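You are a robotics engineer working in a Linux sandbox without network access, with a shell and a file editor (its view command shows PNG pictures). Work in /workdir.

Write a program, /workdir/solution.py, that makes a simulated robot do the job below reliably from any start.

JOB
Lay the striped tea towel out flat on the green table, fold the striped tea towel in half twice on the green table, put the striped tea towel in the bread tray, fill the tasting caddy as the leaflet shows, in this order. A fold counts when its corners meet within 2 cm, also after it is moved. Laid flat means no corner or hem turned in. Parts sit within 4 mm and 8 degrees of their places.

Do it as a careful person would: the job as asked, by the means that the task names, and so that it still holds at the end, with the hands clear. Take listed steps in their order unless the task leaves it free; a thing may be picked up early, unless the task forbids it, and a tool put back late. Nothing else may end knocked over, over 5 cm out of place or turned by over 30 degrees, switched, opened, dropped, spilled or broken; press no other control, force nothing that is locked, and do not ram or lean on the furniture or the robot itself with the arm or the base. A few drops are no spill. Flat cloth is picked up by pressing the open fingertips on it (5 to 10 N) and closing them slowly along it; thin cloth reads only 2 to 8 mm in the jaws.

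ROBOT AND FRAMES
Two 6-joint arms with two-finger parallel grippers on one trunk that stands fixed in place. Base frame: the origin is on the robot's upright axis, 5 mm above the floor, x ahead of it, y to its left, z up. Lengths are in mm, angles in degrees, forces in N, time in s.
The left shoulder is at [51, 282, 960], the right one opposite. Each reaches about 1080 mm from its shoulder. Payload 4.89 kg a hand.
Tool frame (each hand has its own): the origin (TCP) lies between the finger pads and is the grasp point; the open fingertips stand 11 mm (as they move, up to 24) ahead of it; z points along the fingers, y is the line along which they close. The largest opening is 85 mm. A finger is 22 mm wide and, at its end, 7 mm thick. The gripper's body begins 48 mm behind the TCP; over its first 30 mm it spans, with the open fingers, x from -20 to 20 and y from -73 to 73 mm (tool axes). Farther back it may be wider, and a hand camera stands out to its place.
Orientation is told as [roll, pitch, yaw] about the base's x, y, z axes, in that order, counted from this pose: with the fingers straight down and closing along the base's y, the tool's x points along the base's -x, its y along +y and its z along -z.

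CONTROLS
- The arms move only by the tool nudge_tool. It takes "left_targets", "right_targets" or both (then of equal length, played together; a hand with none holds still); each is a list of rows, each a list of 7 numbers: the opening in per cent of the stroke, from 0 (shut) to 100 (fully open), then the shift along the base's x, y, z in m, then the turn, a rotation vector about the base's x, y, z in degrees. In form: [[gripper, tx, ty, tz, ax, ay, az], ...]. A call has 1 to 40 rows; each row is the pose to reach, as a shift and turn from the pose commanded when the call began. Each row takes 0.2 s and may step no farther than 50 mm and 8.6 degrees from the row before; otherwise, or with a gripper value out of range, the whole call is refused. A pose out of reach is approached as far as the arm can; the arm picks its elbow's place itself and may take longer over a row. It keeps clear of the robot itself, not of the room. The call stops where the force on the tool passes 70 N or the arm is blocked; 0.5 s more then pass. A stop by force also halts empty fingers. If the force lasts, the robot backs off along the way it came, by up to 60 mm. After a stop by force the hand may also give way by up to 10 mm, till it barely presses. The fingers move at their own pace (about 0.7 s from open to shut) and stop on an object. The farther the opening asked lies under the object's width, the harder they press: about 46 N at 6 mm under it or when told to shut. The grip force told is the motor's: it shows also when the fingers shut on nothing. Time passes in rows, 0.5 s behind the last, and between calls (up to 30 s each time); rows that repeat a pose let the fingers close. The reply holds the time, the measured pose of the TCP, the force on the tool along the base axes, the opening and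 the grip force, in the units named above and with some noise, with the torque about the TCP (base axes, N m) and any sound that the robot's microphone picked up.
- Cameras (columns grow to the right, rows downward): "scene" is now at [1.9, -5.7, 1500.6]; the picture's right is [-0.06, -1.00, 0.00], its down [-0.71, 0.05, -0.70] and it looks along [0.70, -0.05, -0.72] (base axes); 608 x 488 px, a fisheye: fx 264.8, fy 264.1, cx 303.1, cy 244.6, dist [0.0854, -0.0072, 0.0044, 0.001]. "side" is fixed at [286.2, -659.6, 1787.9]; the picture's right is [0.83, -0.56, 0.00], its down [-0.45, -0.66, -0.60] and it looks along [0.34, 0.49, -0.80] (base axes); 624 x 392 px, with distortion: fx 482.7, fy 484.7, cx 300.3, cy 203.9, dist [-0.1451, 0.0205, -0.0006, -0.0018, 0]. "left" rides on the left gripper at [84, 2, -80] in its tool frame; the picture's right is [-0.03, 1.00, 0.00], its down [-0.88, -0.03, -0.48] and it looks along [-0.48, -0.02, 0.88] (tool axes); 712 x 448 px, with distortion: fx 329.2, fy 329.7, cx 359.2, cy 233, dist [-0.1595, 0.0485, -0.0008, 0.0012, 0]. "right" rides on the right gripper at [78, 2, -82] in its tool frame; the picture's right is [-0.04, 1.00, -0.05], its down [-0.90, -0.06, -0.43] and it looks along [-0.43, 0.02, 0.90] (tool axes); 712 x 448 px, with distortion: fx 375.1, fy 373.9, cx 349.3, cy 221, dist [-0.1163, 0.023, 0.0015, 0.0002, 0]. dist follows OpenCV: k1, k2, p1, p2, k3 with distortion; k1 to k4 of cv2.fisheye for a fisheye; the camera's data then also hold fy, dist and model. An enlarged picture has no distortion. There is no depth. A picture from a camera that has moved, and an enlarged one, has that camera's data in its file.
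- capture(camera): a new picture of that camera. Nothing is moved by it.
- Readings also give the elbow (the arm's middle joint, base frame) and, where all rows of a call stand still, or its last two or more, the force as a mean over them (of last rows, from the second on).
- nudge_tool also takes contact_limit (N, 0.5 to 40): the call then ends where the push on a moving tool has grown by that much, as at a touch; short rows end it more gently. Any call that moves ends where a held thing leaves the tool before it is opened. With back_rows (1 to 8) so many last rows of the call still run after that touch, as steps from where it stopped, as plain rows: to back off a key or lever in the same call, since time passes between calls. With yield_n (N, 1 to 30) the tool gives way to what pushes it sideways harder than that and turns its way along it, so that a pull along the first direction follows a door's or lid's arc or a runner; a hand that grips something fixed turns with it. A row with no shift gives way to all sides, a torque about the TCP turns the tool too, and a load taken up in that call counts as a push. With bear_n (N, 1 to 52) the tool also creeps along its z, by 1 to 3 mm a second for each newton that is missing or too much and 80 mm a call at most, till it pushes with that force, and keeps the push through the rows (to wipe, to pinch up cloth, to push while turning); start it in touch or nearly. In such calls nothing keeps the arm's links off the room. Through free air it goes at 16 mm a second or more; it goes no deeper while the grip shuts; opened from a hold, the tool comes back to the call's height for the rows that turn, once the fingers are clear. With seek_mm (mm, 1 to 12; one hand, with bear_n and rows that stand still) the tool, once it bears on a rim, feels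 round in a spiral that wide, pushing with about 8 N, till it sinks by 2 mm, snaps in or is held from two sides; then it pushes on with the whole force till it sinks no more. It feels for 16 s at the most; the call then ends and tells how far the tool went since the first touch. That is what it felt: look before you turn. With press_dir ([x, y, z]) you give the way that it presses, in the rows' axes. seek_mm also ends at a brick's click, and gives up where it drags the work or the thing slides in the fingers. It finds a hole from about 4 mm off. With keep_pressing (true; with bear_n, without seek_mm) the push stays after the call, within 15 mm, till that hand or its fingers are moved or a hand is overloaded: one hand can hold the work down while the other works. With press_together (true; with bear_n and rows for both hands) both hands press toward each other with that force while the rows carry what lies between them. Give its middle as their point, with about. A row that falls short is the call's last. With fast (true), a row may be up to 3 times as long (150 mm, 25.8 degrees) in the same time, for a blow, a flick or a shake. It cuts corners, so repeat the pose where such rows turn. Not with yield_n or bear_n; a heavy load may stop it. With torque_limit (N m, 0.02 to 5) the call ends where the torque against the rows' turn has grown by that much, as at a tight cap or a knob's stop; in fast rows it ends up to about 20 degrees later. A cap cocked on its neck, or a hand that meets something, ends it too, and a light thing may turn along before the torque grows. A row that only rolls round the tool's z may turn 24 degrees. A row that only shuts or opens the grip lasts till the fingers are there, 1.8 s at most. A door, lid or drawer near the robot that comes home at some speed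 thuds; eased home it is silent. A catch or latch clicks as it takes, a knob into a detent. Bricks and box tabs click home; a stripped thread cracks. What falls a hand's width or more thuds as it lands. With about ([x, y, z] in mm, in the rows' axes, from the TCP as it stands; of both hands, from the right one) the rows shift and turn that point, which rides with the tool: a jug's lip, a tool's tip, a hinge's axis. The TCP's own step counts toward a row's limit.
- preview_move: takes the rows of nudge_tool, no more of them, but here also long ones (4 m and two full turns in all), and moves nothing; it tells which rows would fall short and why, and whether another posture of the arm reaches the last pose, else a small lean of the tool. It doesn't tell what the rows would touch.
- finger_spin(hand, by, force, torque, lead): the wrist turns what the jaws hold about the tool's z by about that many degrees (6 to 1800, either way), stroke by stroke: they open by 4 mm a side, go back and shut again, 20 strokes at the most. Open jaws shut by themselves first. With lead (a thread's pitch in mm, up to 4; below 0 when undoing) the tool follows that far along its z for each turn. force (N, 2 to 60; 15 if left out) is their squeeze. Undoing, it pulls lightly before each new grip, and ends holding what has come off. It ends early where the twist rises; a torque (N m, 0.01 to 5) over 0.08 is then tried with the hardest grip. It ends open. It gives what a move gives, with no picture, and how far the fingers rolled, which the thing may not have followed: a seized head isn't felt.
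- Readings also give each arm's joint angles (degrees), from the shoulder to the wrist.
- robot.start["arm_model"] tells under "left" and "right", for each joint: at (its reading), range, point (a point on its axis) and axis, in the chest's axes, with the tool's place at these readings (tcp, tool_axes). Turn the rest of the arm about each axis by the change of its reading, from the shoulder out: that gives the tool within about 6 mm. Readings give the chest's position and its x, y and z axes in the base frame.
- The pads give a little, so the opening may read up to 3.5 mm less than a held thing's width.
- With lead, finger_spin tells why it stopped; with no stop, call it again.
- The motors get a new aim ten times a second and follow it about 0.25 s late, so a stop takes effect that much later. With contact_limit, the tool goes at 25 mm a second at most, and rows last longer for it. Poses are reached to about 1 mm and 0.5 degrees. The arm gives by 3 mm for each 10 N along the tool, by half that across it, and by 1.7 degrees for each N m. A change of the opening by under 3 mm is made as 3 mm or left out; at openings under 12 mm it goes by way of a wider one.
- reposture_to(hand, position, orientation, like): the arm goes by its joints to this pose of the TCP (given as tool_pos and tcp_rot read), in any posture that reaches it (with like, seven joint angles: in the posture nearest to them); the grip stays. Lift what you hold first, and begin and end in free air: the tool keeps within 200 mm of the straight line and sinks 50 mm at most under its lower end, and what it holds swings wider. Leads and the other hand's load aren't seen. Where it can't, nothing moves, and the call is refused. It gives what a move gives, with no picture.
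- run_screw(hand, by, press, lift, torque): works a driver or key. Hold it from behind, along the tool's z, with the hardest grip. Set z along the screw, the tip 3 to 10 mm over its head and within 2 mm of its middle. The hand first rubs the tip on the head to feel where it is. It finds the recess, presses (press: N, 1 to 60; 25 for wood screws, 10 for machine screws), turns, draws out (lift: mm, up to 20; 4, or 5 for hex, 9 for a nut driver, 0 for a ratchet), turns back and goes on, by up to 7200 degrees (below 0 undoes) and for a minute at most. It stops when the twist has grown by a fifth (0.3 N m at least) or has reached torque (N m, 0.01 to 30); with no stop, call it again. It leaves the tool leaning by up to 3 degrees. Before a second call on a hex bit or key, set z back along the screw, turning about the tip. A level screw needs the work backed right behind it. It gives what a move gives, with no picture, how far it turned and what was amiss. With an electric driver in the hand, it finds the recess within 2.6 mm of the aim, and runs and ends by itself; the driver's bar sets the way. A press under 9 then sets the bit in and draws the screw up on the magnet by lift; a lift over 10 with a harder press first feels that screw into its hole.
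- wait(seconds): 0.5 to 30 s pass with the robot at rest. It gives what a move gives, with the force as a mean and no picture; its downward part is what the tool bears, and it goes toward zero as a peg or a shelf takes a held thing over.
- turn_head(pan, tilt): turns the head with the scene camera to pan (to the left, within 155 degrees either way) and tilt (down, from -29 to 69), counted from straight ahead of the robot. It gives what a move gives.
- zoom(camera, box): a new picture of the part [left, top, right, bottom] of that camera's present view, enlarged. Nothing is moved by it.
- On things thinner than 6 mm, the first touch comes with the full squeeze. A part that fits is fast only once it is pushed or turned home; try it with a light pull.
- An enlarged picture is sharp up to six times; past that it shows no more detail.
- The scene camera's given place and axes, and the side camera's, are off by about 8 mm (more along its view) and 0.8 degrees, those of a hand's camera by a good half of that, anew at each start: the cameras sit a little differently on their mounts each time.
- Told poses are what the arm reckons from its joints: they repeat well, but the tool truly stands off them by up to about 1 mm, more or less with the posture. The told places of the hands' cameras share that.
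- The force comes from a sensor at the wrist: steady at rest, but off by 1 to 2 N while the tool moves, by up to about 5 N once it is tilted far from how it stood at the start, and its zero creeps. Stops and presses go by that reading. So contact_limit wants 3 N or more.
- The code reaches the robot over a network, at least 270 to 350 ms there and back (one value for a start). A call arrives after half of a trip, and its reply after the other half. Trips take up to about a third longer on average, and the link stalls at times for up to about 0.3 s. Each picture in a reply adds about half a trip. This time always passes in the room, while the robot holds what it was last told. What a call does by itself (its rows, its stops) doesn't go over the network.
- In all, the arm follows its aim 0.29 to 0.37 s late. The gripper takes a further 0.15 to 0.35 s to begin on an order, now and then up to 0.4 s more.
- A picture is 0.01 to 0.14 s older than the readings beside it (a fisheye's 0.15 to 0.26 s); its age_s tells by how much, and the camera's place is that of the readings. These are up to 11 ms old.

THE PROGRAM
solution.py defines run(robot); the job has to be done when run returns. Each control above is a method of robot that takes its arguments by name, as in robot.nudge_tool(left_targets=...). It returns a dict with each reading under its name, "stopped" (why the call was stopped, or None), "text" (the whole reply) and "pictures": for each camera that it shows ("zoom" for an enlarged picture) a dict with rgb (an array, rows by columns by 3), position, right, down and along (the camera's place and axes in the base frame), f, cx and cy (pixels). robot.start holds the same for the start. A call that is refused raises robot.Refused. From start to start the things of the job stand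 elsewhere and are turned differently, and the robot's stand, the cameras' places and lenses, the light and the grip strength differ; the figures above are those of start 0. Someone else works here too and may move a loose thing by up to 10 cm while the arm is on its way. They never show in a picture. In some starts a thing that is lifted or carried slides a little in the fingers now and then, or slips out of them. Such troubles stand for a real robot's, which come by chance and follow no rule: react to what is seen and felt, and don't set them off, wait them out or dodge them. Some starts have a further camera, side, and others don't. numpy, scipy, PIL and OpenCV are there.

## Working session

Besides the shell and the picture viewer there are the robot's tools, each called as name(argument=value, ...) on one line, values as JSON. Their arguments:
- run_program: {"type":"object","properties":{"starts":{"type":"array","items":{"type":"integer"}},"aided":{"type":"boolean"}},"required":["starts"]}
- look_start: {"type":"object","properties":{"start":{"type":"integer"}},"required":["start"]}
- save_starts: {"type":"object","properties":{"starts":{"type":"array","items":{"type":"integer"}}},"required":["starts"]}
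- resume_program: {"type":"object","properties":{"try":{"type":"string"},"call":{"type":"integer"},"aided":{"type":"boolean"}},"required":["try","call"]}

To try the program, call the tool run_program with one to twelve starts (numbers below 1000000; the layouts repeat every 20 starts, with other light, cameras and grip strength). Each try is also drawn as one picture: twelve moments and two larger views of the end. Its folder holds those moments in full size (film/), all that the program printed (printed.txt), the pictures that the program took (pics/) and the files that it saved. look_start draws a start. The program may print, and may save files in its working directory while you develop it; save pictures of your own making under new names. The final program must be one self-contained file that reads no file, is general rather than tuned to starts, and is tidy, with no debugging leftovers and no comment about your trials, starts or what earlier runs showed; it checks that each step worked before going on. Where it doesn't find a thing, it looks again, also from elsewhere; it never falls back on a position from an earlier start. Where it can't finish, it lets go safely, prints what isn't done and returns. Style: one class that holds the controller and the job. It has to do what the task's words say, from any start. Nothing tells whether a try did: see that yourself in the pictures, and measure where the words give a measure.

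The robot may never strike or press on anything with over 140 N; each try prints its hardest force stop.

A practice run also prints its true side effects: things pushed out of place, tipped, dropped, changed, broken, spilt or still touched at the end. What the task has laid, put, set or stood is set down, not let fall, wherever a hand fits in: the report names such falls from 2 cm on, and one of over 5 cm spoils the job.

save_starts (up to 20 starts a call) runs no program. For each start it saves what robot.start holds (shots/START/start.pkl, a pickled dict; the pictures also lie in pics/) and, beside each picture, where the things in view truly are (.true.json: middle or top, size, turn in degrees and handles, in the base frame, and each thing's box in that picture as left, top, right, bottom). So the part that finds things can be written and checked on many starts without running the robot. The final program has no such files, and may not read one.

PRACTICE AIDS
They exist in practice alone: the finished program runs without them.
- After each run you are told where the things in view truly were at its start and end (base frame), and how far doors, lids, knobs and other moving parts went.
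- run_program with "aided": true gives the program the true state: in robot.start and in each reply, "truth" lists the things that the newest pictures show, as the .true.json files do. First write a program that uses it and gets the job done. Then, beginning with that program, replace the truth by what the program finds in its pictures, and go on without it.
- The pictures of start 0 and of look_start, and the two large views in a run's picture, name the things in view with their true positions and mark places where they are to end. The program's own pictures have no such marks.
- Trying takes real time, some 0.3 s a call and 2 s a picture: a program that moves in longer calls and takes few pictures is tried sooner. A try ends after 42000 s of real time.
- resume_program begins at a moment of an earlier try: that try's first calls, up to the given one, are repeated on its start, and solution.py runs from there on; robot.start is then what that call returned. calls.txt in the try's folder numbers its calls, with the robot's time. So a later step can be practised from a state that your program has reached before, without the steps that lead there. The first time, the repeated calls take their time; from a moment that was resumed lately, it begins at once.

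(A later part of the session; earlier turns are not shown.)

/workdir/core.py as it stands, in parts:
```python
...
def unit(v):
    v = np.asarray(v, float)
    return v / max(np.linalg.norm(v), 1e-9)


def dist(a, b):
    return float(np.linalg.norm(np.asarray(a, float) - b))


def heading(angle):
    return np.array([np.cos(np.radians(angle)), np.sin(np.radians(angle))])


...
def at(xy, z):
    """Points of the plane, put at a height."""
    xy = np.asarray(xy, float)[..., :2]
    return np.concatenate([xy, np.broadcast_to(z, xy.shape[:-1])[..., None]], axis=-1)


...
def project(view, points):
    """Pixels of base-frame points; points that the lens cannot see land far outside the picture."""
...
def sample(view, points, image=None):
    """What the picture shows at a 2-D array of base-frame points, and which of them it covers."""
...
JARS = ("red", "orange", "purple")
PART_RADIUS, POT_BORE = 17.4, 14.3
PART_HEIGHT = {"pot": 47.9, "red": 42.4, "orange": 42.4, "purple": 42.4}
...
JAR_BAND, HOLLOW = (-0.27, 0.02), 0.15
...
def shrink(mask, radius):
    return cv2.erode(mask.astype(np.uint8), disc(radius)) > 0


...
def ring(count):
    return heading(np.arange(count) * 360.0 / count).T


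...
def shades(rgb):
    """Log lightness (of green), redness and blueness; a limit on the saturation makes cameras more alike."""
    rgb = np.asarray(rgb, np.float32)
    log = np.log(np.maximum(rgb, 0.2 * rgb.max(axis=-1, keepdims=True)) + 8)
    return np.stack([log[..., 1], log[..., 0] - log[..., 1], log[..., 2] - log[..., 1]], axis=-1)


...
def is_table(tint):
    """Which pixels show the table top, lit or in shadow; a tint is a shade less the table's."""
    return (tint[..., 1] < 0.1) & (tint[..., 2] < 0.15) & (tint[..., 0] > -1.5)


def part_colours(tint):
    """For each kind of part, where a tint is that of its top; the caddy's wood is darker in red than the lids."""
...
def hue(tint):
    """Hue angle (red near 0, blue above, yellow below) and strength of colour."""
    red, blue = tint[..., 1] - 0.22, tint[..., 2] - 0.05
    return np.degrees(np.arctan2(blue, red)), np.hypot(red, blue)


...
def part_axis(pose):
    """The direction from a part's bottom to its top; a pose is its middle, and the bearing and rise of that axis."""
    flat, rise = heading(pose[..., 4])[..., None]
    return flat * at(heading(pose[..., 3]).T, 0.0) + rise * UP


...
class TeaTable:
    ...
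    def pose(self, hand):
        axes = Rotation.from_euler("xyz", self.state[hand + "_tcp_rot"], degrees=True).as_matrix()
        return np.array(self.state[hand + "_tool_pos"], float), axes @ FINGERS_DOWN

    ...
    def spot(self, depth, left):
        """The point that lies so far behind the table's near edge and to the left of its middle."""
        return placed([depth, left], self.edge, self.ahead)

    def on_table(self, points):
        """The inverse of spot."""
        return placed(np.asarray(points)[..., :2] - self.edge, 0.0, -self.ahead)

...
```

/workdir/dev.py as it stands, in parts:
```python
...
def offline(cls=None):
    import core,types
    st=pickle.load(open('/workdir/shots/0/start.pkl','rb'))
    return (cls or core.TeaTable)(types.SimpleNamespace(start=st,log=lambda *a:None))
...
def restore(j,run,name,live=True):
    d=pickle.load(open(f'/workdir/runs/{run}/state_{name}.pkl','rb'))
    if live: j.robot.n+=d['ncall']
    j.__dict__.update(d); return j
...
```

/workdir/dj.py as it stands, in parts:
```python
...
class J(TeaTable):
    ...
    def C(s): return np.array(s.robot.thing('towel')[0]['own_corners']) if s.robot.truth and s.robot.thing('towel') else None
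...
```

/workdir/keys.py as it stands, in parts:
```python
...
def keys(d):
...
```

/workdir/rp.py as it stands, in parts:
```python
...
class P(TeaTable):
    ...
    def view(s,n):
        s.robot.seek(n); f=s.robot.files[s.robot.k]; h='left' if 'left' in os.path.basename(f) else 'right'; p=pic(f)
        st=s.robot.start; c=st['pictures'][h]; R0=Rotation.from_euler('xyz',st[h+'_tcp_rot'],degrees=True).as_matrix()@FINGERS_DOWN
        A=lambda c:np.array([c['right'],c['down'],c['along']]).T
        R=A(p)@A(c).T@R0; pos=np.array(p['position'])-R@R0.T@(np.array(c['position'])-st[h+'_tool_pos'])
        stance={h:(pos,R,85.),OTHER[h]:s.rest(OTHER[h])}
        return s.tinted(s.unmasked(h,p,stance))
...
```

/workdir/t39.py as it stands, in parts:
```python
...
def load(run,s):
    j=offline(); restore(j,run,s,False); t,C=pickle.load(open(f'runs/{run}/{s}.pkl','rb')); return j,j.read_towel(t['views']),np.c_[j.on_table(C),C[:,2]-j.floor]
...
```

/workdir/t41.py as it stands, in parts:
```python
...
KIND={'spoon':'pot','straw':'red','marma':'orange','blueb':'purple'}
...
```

View /workdir/v/a.png

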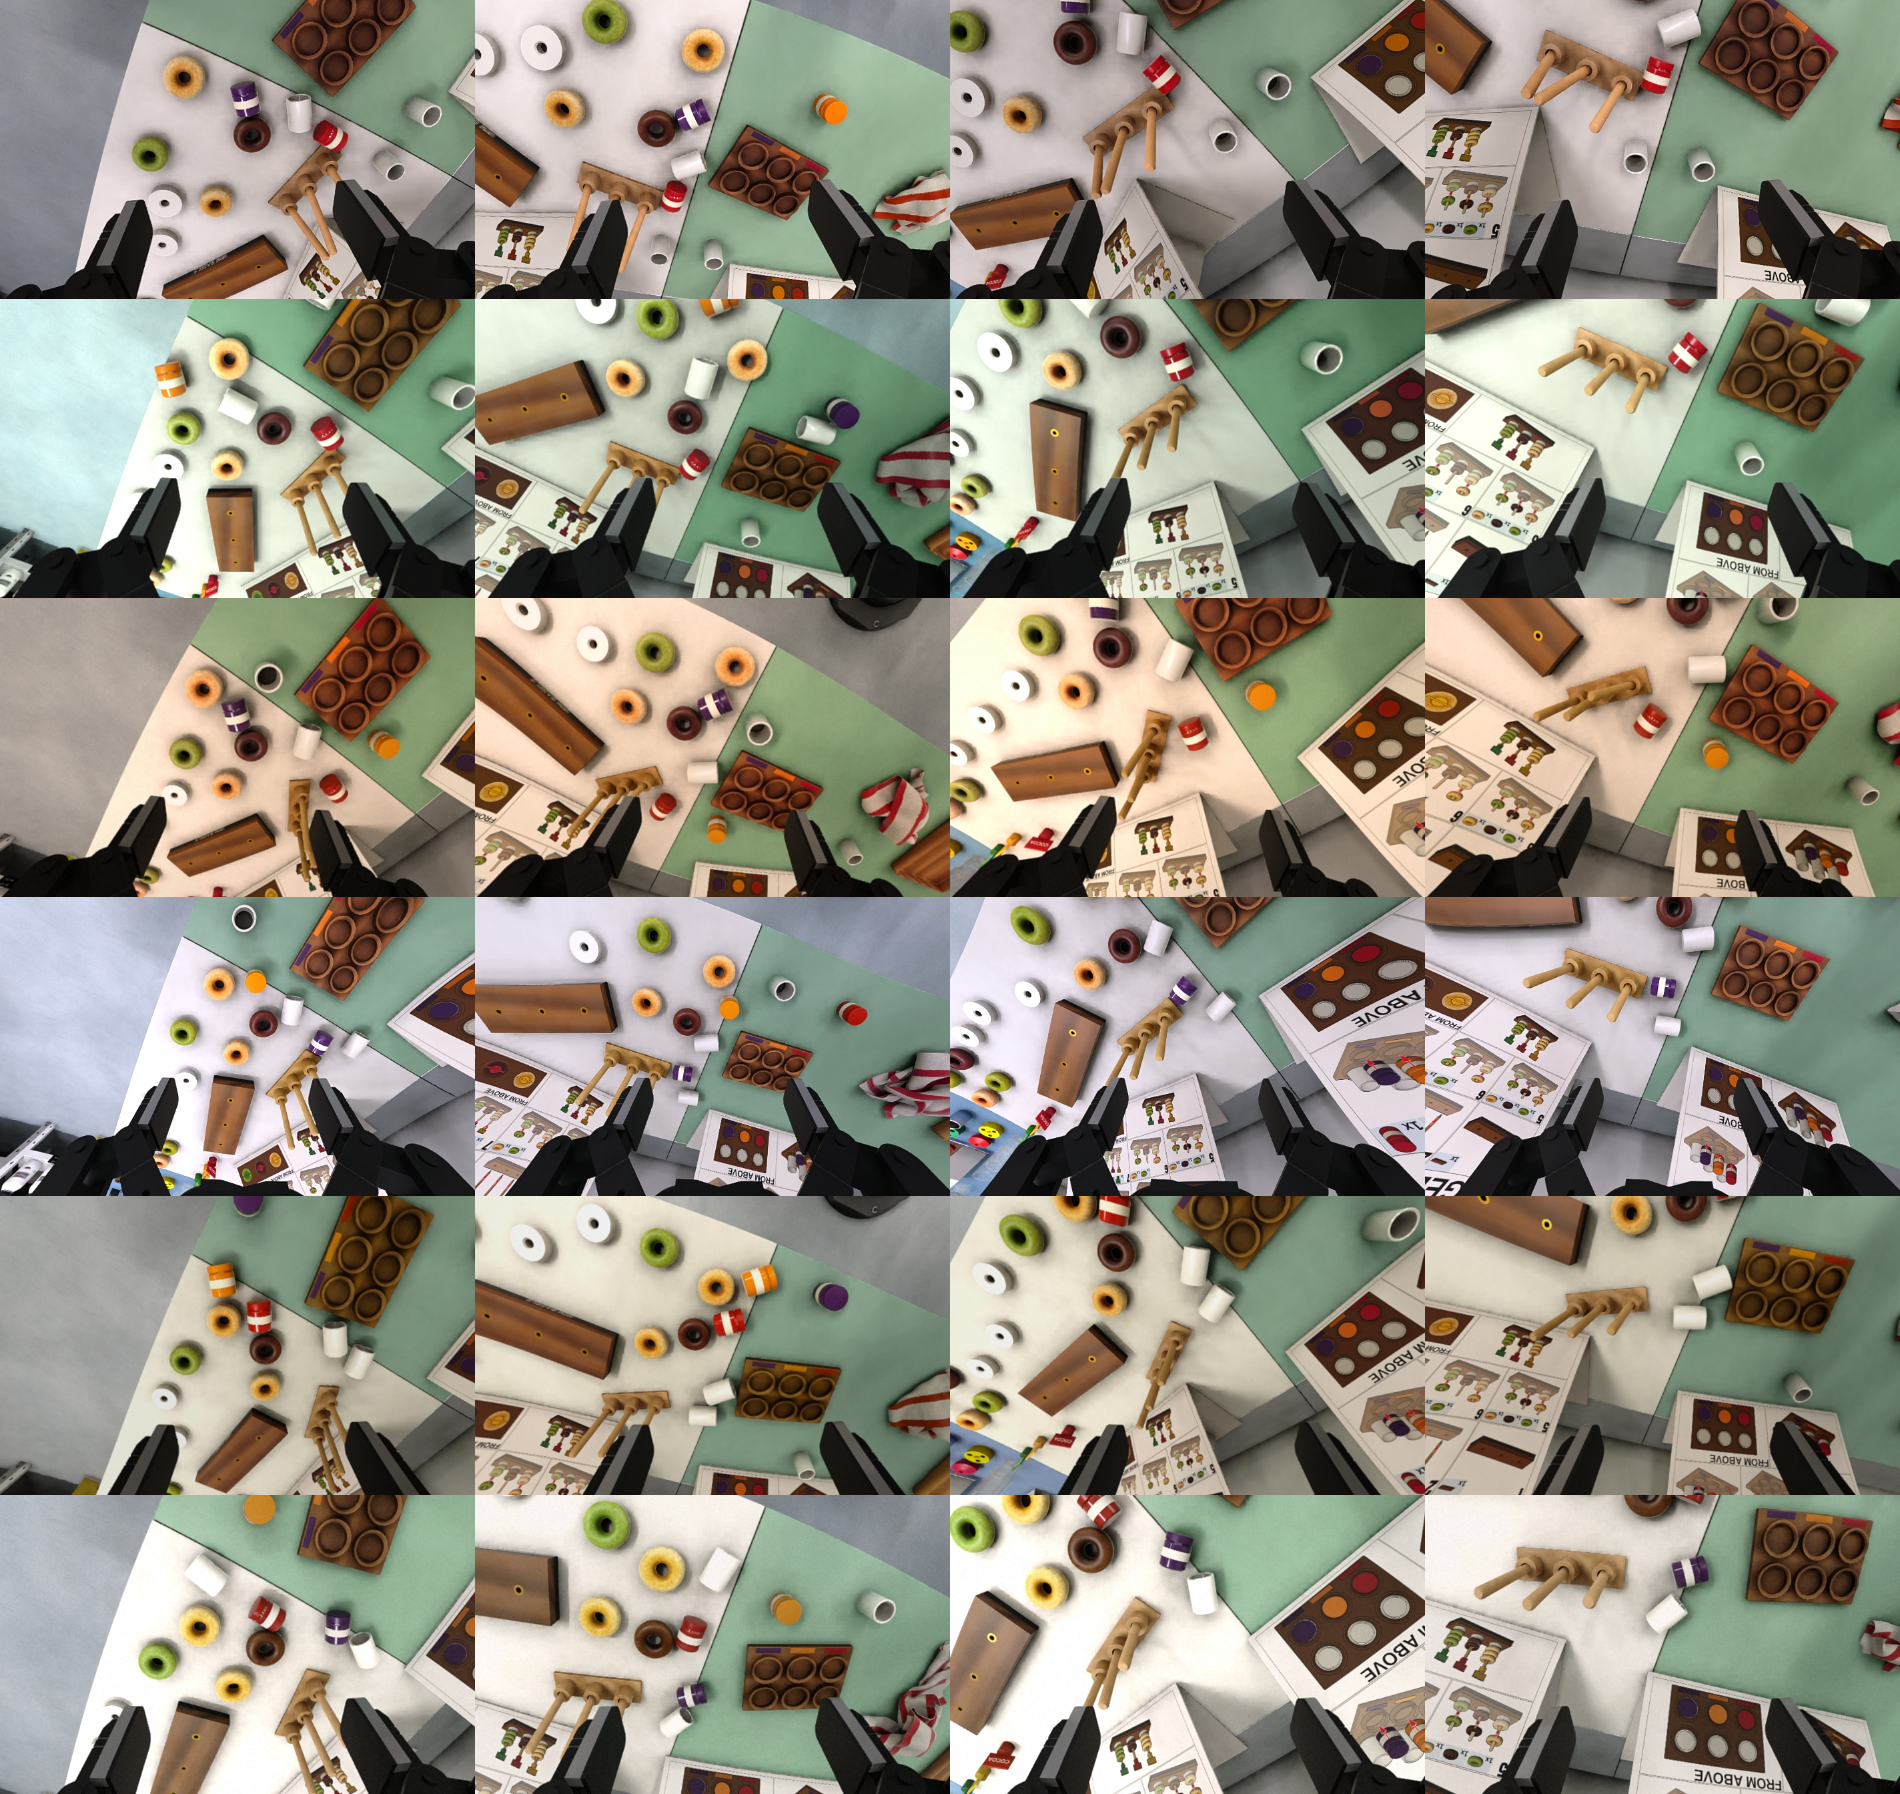

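```bash
cd /workdir && cat t41.py | head -20; cat dj.py | head -60; python3 - <<'E'
import pickle
F=pickle.load(open('runs/079_start101/fallen.pkl','rb'))
print(F['fine'][0][0]); print(F['border'][0].keys())
E
nproc; sed -n '/def fill_caddy/,$p' src/s_fold.py
```

```text
from dj import *
KIND={'spoon':'pot','straw':'red','marma':'orange','blueb':'purple'}
if __name__=='__main__':
  ims=[]
  for d in sorted(glob.glob('runs/060*')):
    F=pickle.load(open(d+'/fallen.pkl','rb'))
    for t,V in F['fine']:
        if t['tilt']<4: continue
        for v in V:
            c=project(v,np.array(t['centre'])); im=cv2.getRectSubPix(cv2.GaussianBlur(v['rgb'],(0,0),.7),(90,90),tuple(c))
            tint=shades(im)-v['table']; M=part_colours(tint); w=(hue(tint)[1]<.3)&(tint[...,1]>.08)&(tint[...,0]>-.3)
            o=im//3; o[M[KIND[t['name'][:5]]]]=(255,0,0); o[w]=(120,120,255); o[w&M['pot']]=255
            ims.append(label(cv2.resize(o,None,fx=1.7,fy=1.7),d[-2:]+' '+str(t['tilt'])))
  sheet('v/a.png',ims,9)
"""dev subclass with logging"""
from core import *
from dev import *
def towel_img(j,t,C=None):
    P=grid(t['low'],t['low']+659.5); S=[sample(v,at(P,j.floor+NAP)) for v in t['views']]
    w=np.array([s[1]+1e-3 for s in S])[...,None]; im=((np.array([s[0] for s in S])*w).sum(0)/w.sum(0)).astype(np.uint8)
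    im=np.ascontiguousarray(im)
    for p in (outline(t['mask']).astype(int)[::3] if t['mask'].any() else []): im[p[1],p[0]]=(255,255,0)
    for c in t['tips']:
        if c['likeness']>.25:
            q=(c['point']-t['low']).astype(int); cv2.line(im,tuple(q),tuple((q+30*heading(c['short'])).astype(int)),(255,0,255),1)
            cv2.putText(im,f"{c['likeness']*100:.0f}",tuple((q+-22*heading(c['inward'])+[-14,5]).astype(int)),0,.45,(0,0,0),1)
    if C is not None:
        for k,p in enumerate(C):
            q=(p[:2]-t['low']).astype(int); cv2.circle(im,tuple(q),3,(0,0,255),-1); cv2.putText(im,str(k),tuple(q+4),0,.45,(0,0,255),1)
    return im[110:550,50:560]
class J(TeaTable):
    nsee=0; ndbg=0; film=('taut',)
    def C(s): return np.array(s.robot.thing('towel')[0]['own_corners']) if s.robot.truth and s.robot.thing('towel') else None
    def read_towel(s,*a,**k):
        t=super().read_towel(*a,**k); s.nsee+=1
        kind='top' if len(a[0])>1 else 'one' if a[0][0]['origin'][2]>s.floor+330 else 'close'
        cv2.imwrite(f'see{s.nsee:02d}_{kind}.png',towel_img(s,t,s.C())[...,::-1])
        pickle.dump(({'views':t['views']},s.C()),open(f'see{s.nsee:02d}.pkl','wb')); save(s,f'see{s.nsee:02d}')
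        s.robot.log('TC',kind,tc(s) if s.C() is not None else None,s.C() is not None and [s.robot.thing('towel')[0][k] for k in('lies_open','top_z')])
        return t
    limit=4500
    def see_towel(s,*a):
        if time.time()-s.robot.t0>s.limit and s.done==0: raise Trouble('dev time limit')
        return super().see_towel(*a)
    def debug(s,name,*a):
        s.robot.log('DBG',name,short(a))
        if name not in s.film: return
        s.nsee+=1
        if not hasattr(s,'sv'): s.sv=make_view(s.robot.capture(camera='scene')['pictures']['scene']); s.sv['rgb']=s.sv['rgb'][:1,:1]
        m=np.mean([s.pose(h)[0] for h in s.holders() or HANDS],0)
        p=project(s.sv,at(m,(m[2]+s.floor)/2)); b=(np.r_[p-75,p+75]).astype(int).tolist()
        cv2.imwrite(f'see{s.nsee:02d}_{name}.png',s.robot.zoom(camera='scene',box=b)['pictures']['zoom']['rgb'][...,::-1])
        if s.C() is not None: s.robot.log('TC',name,tc(s))
trace(TeaTable,'inspect','locate','plan_righting','grasp','carry_part','survey','pinch','take_tip','fetch_corner','trail','unfurl','lay_out','take_overhang','shift_tray','see_things','is_spread','put_in_tray','fill_caddy','slide','rub','sweep','square','halve')

def resume(robot,run,name,call,cls=None):
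    r=Rec(robot); j=(cls or J)(r); keep={k:getattr(j,k) for k in('state','aim','opening')}
    restore(j,run,name,False); j.__dict__.update(keep); r.n+=call; j.nsee=0
    j.opening={h:0.0 if j.gap(h)<10 else j.gap(h) for h in HANDS}
    return r,j

def variant():
    for k in range(20):
        try: os.mkdir(f'/workdir/var/{k}'); print('variant',k); return k
        except FileExistsError: pass
def tc(j):
    C=j.C(); return np.c_[j.on_table(C),C[:,2]-j.floor].round().astype(int).tolist()

def whole(robot):
    r=Rec(robot); j=J(r)
    try: j.work()
    finally: r.log('END done',j.done); save(j,'end')
{'name': 'strawberry jam jar', 'centre': [887.0, -388.0, 752.0], 'size': [34.0, 34.0, 41.0], 'yaw': -91.0, 'tilt': 90, 'foot_top_z': [730.0, 774.0]}
dict_keys(['rgb', 'origin', 'axes', 'focal', 'centre', 'dist', 'fisheye', 'hidden', 'table'])
2
    def fill_caddy(self):
        """Stand the pots in the row away from the labels, then each jar by the label of its colour."""
        view = self.see_caddy()
        (*_, facing, _), kinds = read_labels(view, self.floor, self.caddy)
        for _ in range(18):
            sockets = placed(SOCKETS * self.caddy[3], self.caddy[:2], facing + wrap(self.caddy[2] - facing, 180))
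            loose, empty = self.parts, []
            for kind, socket in zip(kinds, sockets):
                others = [p for p in loose if p["kind"] != kind or p["fallen"] or dist(p["place"], socket) > 3.5]
                if len(others) == len(loose):
                    empty.append((kind, socket))
                loose = others
            self.debug("fill", kinds, [min(dist(p["place"], s) for s in sockets) for p in self.parts])
            if not empty:
                return
            kind, socket = empty[0]
            part = min((p for p in loose if p["kind"] == kind), key=lambda p: dist(p["place"], socket), default=None)
            if self.stand_up() or part is None or not self.carry_part(part, socket, SOCKET_FLOOR * self.scale):
                self.see_things()
            self.see_caddy()
        raise Trouble("not all the parts sit in the caddy")

    # ------------------------------------------------------------ the job

    def stow_towel(self):
        """Lay the towel flat, fold it twice and put it in the tray, beginning again where a step fails."""
        for attempt, tolerance in enumerate((12, 12, 13, 14, 15, 17)):
            if self.done == 2:
                self.fetch_back()
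            self.done = 0
            towel = self.lay_flat(folded=attempt > 0)
            self.done = 1
            towel = self.fold_twice(towel, tolerance)
            if towel:
                self.done = 2
                if self.put_in_tray(towel):
                    self.done = 3
                    return
        raise Trouble("the towel does not come to lie as it should")

    def withdraw(self):
        """Set down what is held and take both hands clear."""
        self.put_down()
        for hand in HANDS:
            if self.holds_part(hand):
                self.lower_part(hand)
        self.travel({hand: self.rest(hand) for hand in HANDS})

    def work(self):
        """Do the whole job, or say what is left of it."""
        try:
            self.survey()
            self.make_room()
            self.stow_towel()
            self.fill_caddy()
        except Exception as trouble:
            print(f"Stopped, since {trouble}. Not done: {'; '.join(STEPS[self.done:])}.")
        finally:
            self.withdraw()
```

```bash
cd /workdir && cat > t67.py <<'E'
from dj import *
from t41 import KIND
import core
def part_masks(view, kind):
    """A view as four soft channels: where it shows the colour of a kind of part, white and the table, and its lightness."""
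    tint = shades(cv2.GaussianBlur(view["rgb"], (0, 0), 0.7)) - view["table"]
    white = (hue(tint)[1] < 0.3) & (tint[..., 1] > 0.08) & (tint[..., 0] > -0.3)
    colour = np.mean([part_colours(tint + [gain, 0, 0])[kind] | white & (kind == "pot") for gain in (0, 0.2, 0.4)], axis=0)
    return cv2.GaussianBlur(np.float32(np.dstack([colour, white, is_table(tint), tint[..., 0]])), (0, 0), 1.0)
if __name__=='__main__':
  ims=[]
  for d in sorted(glob.glob('runs/079*')):
    F=pickle.load(open(d+'/fallen.pkl','rb'))
    row=[]
    for v in F['border']:
        m=part_masks(v,'pot'); o=np.dstack([m[...,0],np.maximum(m[...,1],m[...,2]*.6),m[...,1]])
        for k,c in (('red',(1,0,0)),('orange',(1,.6,0)),('purple',(.4,0,1))):
            a=part_masks(v,k)[...,:1]; o=o*(1-a)+a*c
        row.append(cv2.resize((o*255).astype(np.uint8),(475,299)))
    ims.append(np.hstack(row))
  cv2.imwrite('v/a.png',np.vstack(ims)[...,::-1])
E
python3 t67.py
```

```text
(no output)
```

View /workdir/v/a.png

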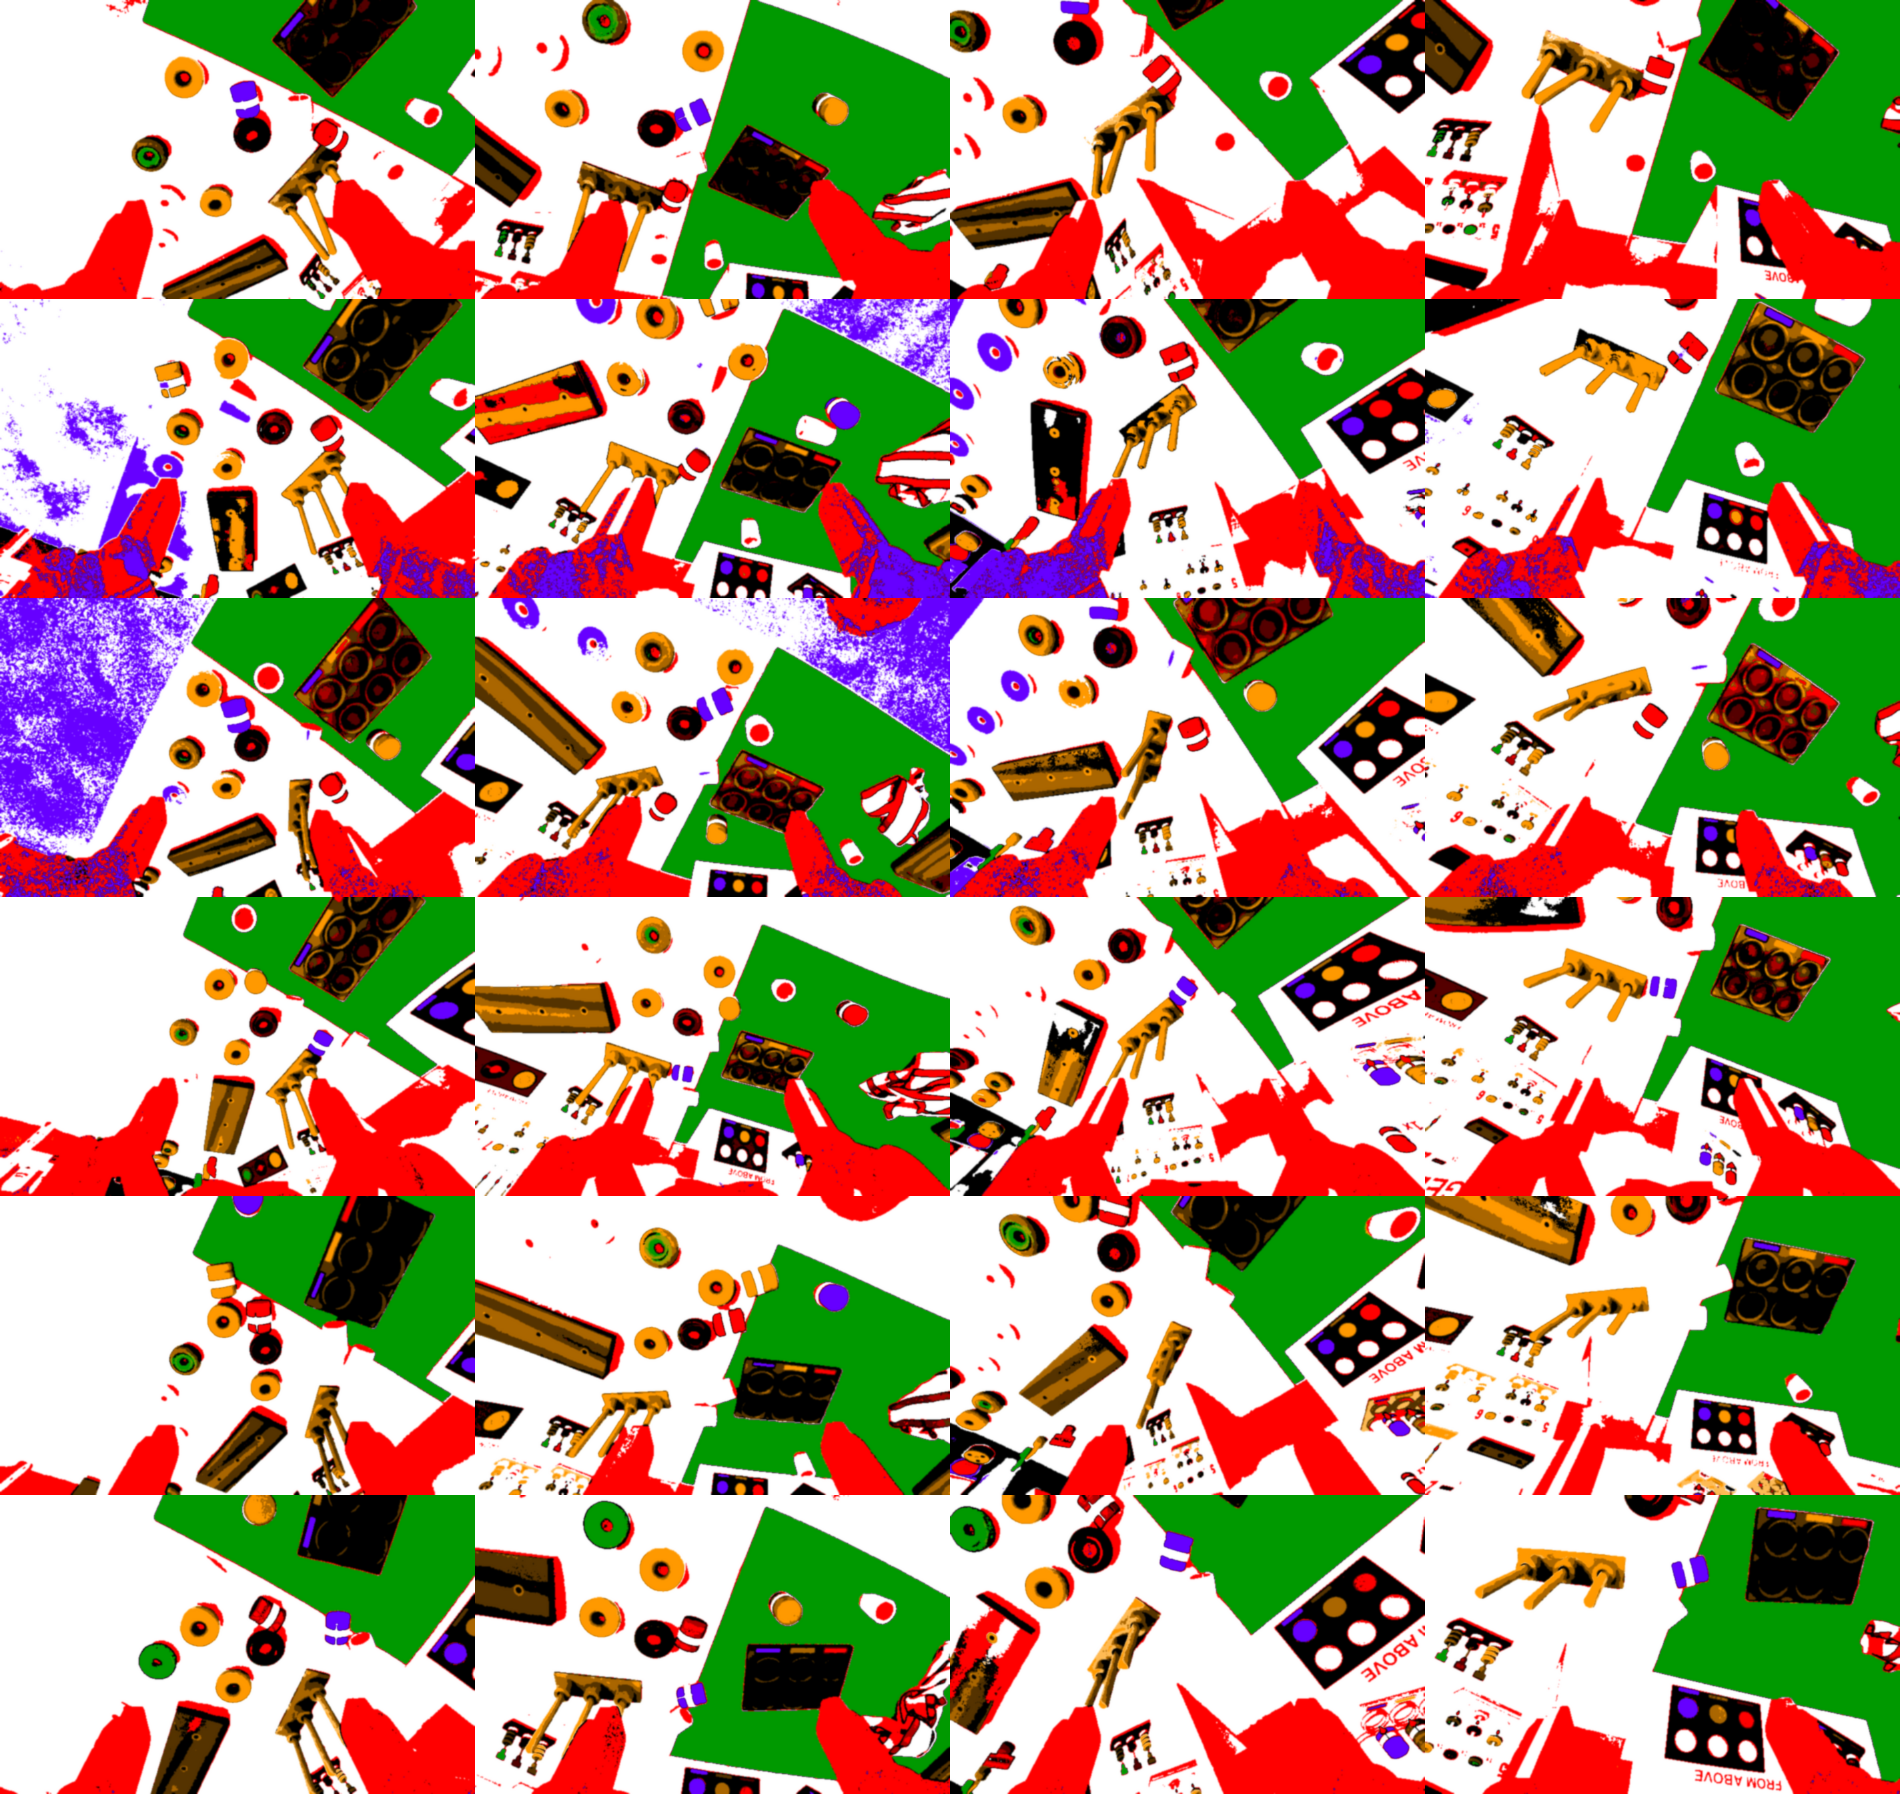

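```bash
cd /workdir && cat > t68.py <<'E'
from dj import *
from t41 import KIND
from t67 import part_masks
K=0.06
def pose_match(view, kind, poses, scale, width):
    axis, sight = part_axis(poses), view["origin"] - poses[:, :3]
    sight /= np.linalg.norm(sight, axis=1, keepdims=True)
    side, facing = np.cross(axis, sight), np.sum(axis * sight, axis=1)
    broad = np.linalg.norm(side, axis=1)
    side *= PART_RADIUS * scale / broad[:, None]

    def shown(spots, sign):
        frame = np.stack([PART_HEIGHT[kind] * scale * (sign * axis.T).T, np.cross(side, axis), side], axis=1)
        values, seen = sample(view, poses[:, None, :3] + np.array(spots) @ frame, view["masks"])
        return np.moveaxis(values, -1, 0) * seen

    def rim(beyond):
        reach, bulge = 0.5 + beyond / PART_HEIGHT[kind], 1 + beyond / PART_RADIUS
        return shown([(end * reach, *bulge * heading(angle + 180 * (end > 0))) for end in (-1, 1) for angle in (-60, -25, 0, 25, 60)]
                     + [(along, 0, y) for along in (-0.35, -0.12, 0.12, 0.35) for y in (-bulge, bulge)], np.sign(facing))

    spots = [(along, *heading(angle)) for along in np.linspace(-0.45, 0.45, 10) for angle in (-60, -25, 0, 25, 60)]
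    colour, white, table, _ = shown(spots, 1.0)
    wall = np.where([kind == "pot" or JAR_BAND[0] < spot[0] < JAR_BAND[1] for spot in spots], white, colour) - table
    colour, _, table, _ = shown([(0.5, *0.85 * spoke) for spoke in ring(8)], np.sign(facing))
    around = rim(5)
    around = around[1] if kind == "pot" else around[0] / 2 + around[1]
    around = around * np.exp(-((rim(width)[3] - rim(-width)[3]) / K) ** 2)
    share = broad / (broad + 0.6 * abs(facing))
    return share * wall.mean(axis=1) + (1 - share) * (colour - table).mean(axis=1) - 1.4 * around.mean(axis=1)

def refine(views,kind,poses,floor,scale,spreads):
    chance = np.random.default_rng(0)
    for spread in spreads:
        match = np.mean([pose_match(view, kind, poses, scale, 1+spread/2) for view in views], axis=0)
        match -= (poses[:, 2] < floor + 14)
        best = poses[np.argsort(-match)[:100]]
        poses = np.vstack([best, np.repeat(best, 20, axis=0) + spread * chance.normal(0, [1, 1, 1, 4, 4], (len(best)*20, 5))])
    return poses[0],match.max()
def resting(places,kind,floor,scale):
    ways=[(floor+PART_RADIUS*scale,b,0) for b in range(0,180 if kind=='pot' else 360,15)]+[(floor+PART_HEIGHT[kind]*scale/2,0,r) for r in (90,-90)]
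    return np.array([[(*p,*w) for p in places] for w in ways])
def draw(v,kind,pose,scale,im,col):
    ax=part_axis(pose); a=unit(np.cross(ax,[.3,.2,1])); b=np.cross(ax,a)
    for e in (-.5,.5):
        P=project(v,pose[:3]+scale*(e*PART_HEIGHT[kind]*ax+PART_RADIUS*ring(24)@[a,b]))
        cv2.polylines(im,[(P*16).astype(np.int32)],True,col,1,cv2.LINE_AA,4)
if __name__=='__main__':
  ims=[]
  for d in sorted(glob.glob('runs/079*')):
    F=pickle.load(open(d+'/fallen.pkl','rb')); j=offline(J); restore(j,d[5:],'end',False)
    D,L=np.moveaxis(j.on_table(j.cells),-1,0); B=-L-j.breadth/2
    zone=((B>-20)&(B<120)&(D>0)&(D<480))[::2,::2]; C=j.cells[::2,::2]
    for kind in ('pot',)+JARS:
        t0=time.time()
        V=[{**v,'masks':part_masks(v,kind)} for v in F['border']]
        P=resting(C[zone],kind,j.floor,j.scale)
        seen=np.array([shrink(sample(v,at(C,j.floor+26))[1],5)[zone] for v in V])
        M=np.array([np.average([pose_match(v,kind,p,j.scale,2.5) for v in V],axis=0,weights=seen+1e-3) for p in P])*(seen.sum(0)>1)
        m=np.full(zone.shape,-1.); m[zone]=M.max(0); idx=np.zeros(zone.shape,int); idx[zone]=np.arange(zone.sum())
        pk=sorted(map(tuple,np.argwhere((m==ndimage.maximum_filter(m,9))&(m>0))),key=lambda p:-m[p])[:5]
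        T=[t for t,_ in F['fine'] if KIND[t['name'][:5]]==kind]; s=''
        for p in pk:
            i=idx[p]; pose=P[M[:,i].argmax(),i]
            q,sc=refine([v for v,a in zip(V,seen) if a[i]],kind,pose[None],j.floor,j.scale,(2,1.5,1,.7,0))
            e=min([dist(q[:3],t['centre']) for t in T]+[999])
            s+=f" | {'T' if e<12 else 'f'} {m[p]:.2f} {sc:.2f} e{e:.0f} r{q[4]:.0f} n{seen[:,i].sum()}"
        print(d[-3:],kind,len(T),s,round(time.time()-t0),flush=True)
E
python3 t68.py
```

```text
101 pot 2  | T 0.92 0.96 e0 r1 n4 | T 0.78 0.60 e4 r87 n3 | f 0.70 0.56 e38 r-31 n2 | f 0.57 0.55 e89 r-79 n2 | f 0.50 0.42 e171 r90 n2 2
101 red 1  | T 0.76 0.85 e2 r-14 n4 | f 0.24 0.18 e64 r2 n4 | f 0.21 0.26 e136 r10 n2 | f 0.11 0.02 e224 r22 n2 | f 0.07 -0.06 e86 r-2 n2 4
101 orange 0  | f 0.70 0.54 e999 r94 n2 | f 0.45 0.38 e999 r18 n2 | f 0.24 0.18 e999 r2 n4 | f 0.21 0.26 e999 r9 n2 | f 0.06 -0.18 e999 r-23 n4 4
101 purple 1  | T 0.79 0.93 e3 r-10 n2 | f 0.24 0.18 e79 r2 n4 | f 0.19 0.21 e140 r-7 n4 | f 0.11 0.02 e83 r22 n2 | f 0.08 0.02 e173 r-4 n2 4
102 pot 2  | T 0.91 0.94 e2 r11 n2 | f 0.69 0.54 e36 r-80 n2 | f 0.57 0.54 e112 r-19 n2 | f 0.54 0.48 e200 r5 n4 | f 0.52 0.45 e101 r-9 n2 2
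102 red 1  | T 0.71 0.83 e2 r-13 n4 | f 0.23 0.19 e154 r8 n2 | f 0.14 0.15 e88 r-22 n3 | f 0.12 -0.10 e181 r-3 n2 | f 0.04 -0.03 e79 r-15 n2 4
102 orange 1  | f 0.64 0.57 e99 r102 n2 | f 0.52 0.58 e309 r106 n2 | f 0.23 0.19 e110 r8 n2 | f 0.19 0.21 e264 r-11 n4 | f 0.03 -0.01 e166 r21 n3 4
102 purple 0  | f 0.37 0.31 e999 r5 n2 | f 0.19 0.21 e999 r-11 n4 | f 0.11 -0.11 e999 r-8 n2 | f 0.04 -0.03 e999 r-15 n2 | f 0.04 0.00 e999 r19 n3 4
104 pot 1  | T 0.82 0.88 e2 r-0 n4 | f 0.60 0.48 e67 r-2 n4 | f 0.59 0.54 e128 r-74 n2 | f 0.59 0.45 e132 r-86 n2 | f 0.54 0.62 e225 r15 n2 2
104 red 1  | T 0.73 0.82 e1 r-17 n3 | f 0.24 0.27 e237 r-8 n2 | f 0.15 0.08 e269 r1 n2 | f 0.13 0.11 e119 r3 n4 3
104 orange 0  | f 0.79 0.59 e999 r92 n2 | f 0.46 0.38 e999 r106 n2 | f 0.24 0.28 e999 r-8 n2 | f 0.17 0.22 e999 r-17 n3 | f 0.13 0.11 e999 r3 n4 3
104 purple 1  | T 0.79 0.93 e3 r-8 n2 | f 0.17 0.22 e238 r-17 n3 | f 0.16 0.14 e128 r2 n4 3
106 pot 2  | T 0.91 0.83 e2 r2 n4 | T 0.91 0.93 e2 r-2 n4 | f 0.62 0.54 e46 r34 n3 | f 0.59 0.44 e71 r-71 n4 | f 0.54 0.45 e80 r98 n4 3
106 red 0  | f 0.22 0.19 e999 r-0 n4 | f 0.22 0.11 e999 r-13 n4 | f 0.22 0.20 e999 r2 n4 | f 0.16 0.16 e999 r-94 n3 | f 0.05 -0.07 e999 r3 n2 4
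106 orange 1  | T 0.69 0.67 e7 r109 n2 | f 0.67 0.59 e60 r81 n2 | f 0.59 0.49 e203 r96 n2 | f 0.22 0.11 e242 r-13 n4 | f 0.22 0.20 e88 r2 n4 4
106 purple 1  | T 0.80 0.90 e1 r-10 n4 | f 0.22 0.11 e72 r-13 n4 | f 0.22 0.20 e95 r2 n4 | f 0.05 -0.07 e195 r3 n2 | f 0.04 -0.02 e227 r23 n2 4
108 pot 2  | T 0.90 0.90 e2 r1 n4 | T 0.90 0.98 e1 r-1 n4 | f 0.53 0.45 e205 r87 n2 | f 0.53 0.53 e130 r95 n2 | f 0.51 0.45 e80 r21 n4 2
108 red 1  | T 0.73 0.86 e1 r-11 n2 | f 0.21 0.25 e136 r-1 n4 | f 0.20 0.16 e200 r-3 n4 | f 0.14 0.11 e70 r7 n2 | f 0.13 0.04 e100 r18 n3 4
108 orange 1  | f 0.74 0.65 e60 r92 n2 | T 0.69 0.82 e2 r-3 n2 | f 0.44 0.34 e310 r1 n2 | f 0.30 0.20 e172 r9 n3 | f 0.21 0.25 e211 r-1 n4 4
108 purple 0  | f 0.21 0.26 e999 r-3 n2 | f 0.21 0.25 e999 r-1 n4 | f 0.20 0.16 e999 r-3 n4 | f 0.18 0.16 e999 r-1 n2 | f 0.14 0.11 e999 r7 n2 4
110 pot 2  | T 0.92 0.90 e2 r2 n4 | T 0.81 0.86 e1 r-12 n2 | f 0.62 0.37 e56 r-80 n4 | f 0.55 0.41 e112 r19 n4 | f 0.51 0.58 e85 r-75 n2 3
110 red 1  | T 0.60 0.69 e1 r-14 n2 | f 0.19 0.17 e164 r0 n4 | f 0.13 0.19 e103 r-5 n4 | f 0.10 -0.03 e152 r6 n2 | f 0.06 -0.01 e87 r12 n3 4
110 orange 0  | f 0.63 0.53 e999 r83 n2 | f 0.39 0.20 e999 r23 n2 | f 0.20 0.24 e999 r-12 n2 | f 0.19 0.17 e999 r0 n4 | f 0.13 0.19 e999 r-5 n4 4
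110 purple 1  | T 0.66 0.76 e3 r-8 n4 | f 0.20 0.24 e106 r-12 n2 | f 0.19 0.17 e64 r3 n4 | f 0.10 -0.03 e103 r6 n2 | f 0.06 -0.01 e141 r13 n3 4
```

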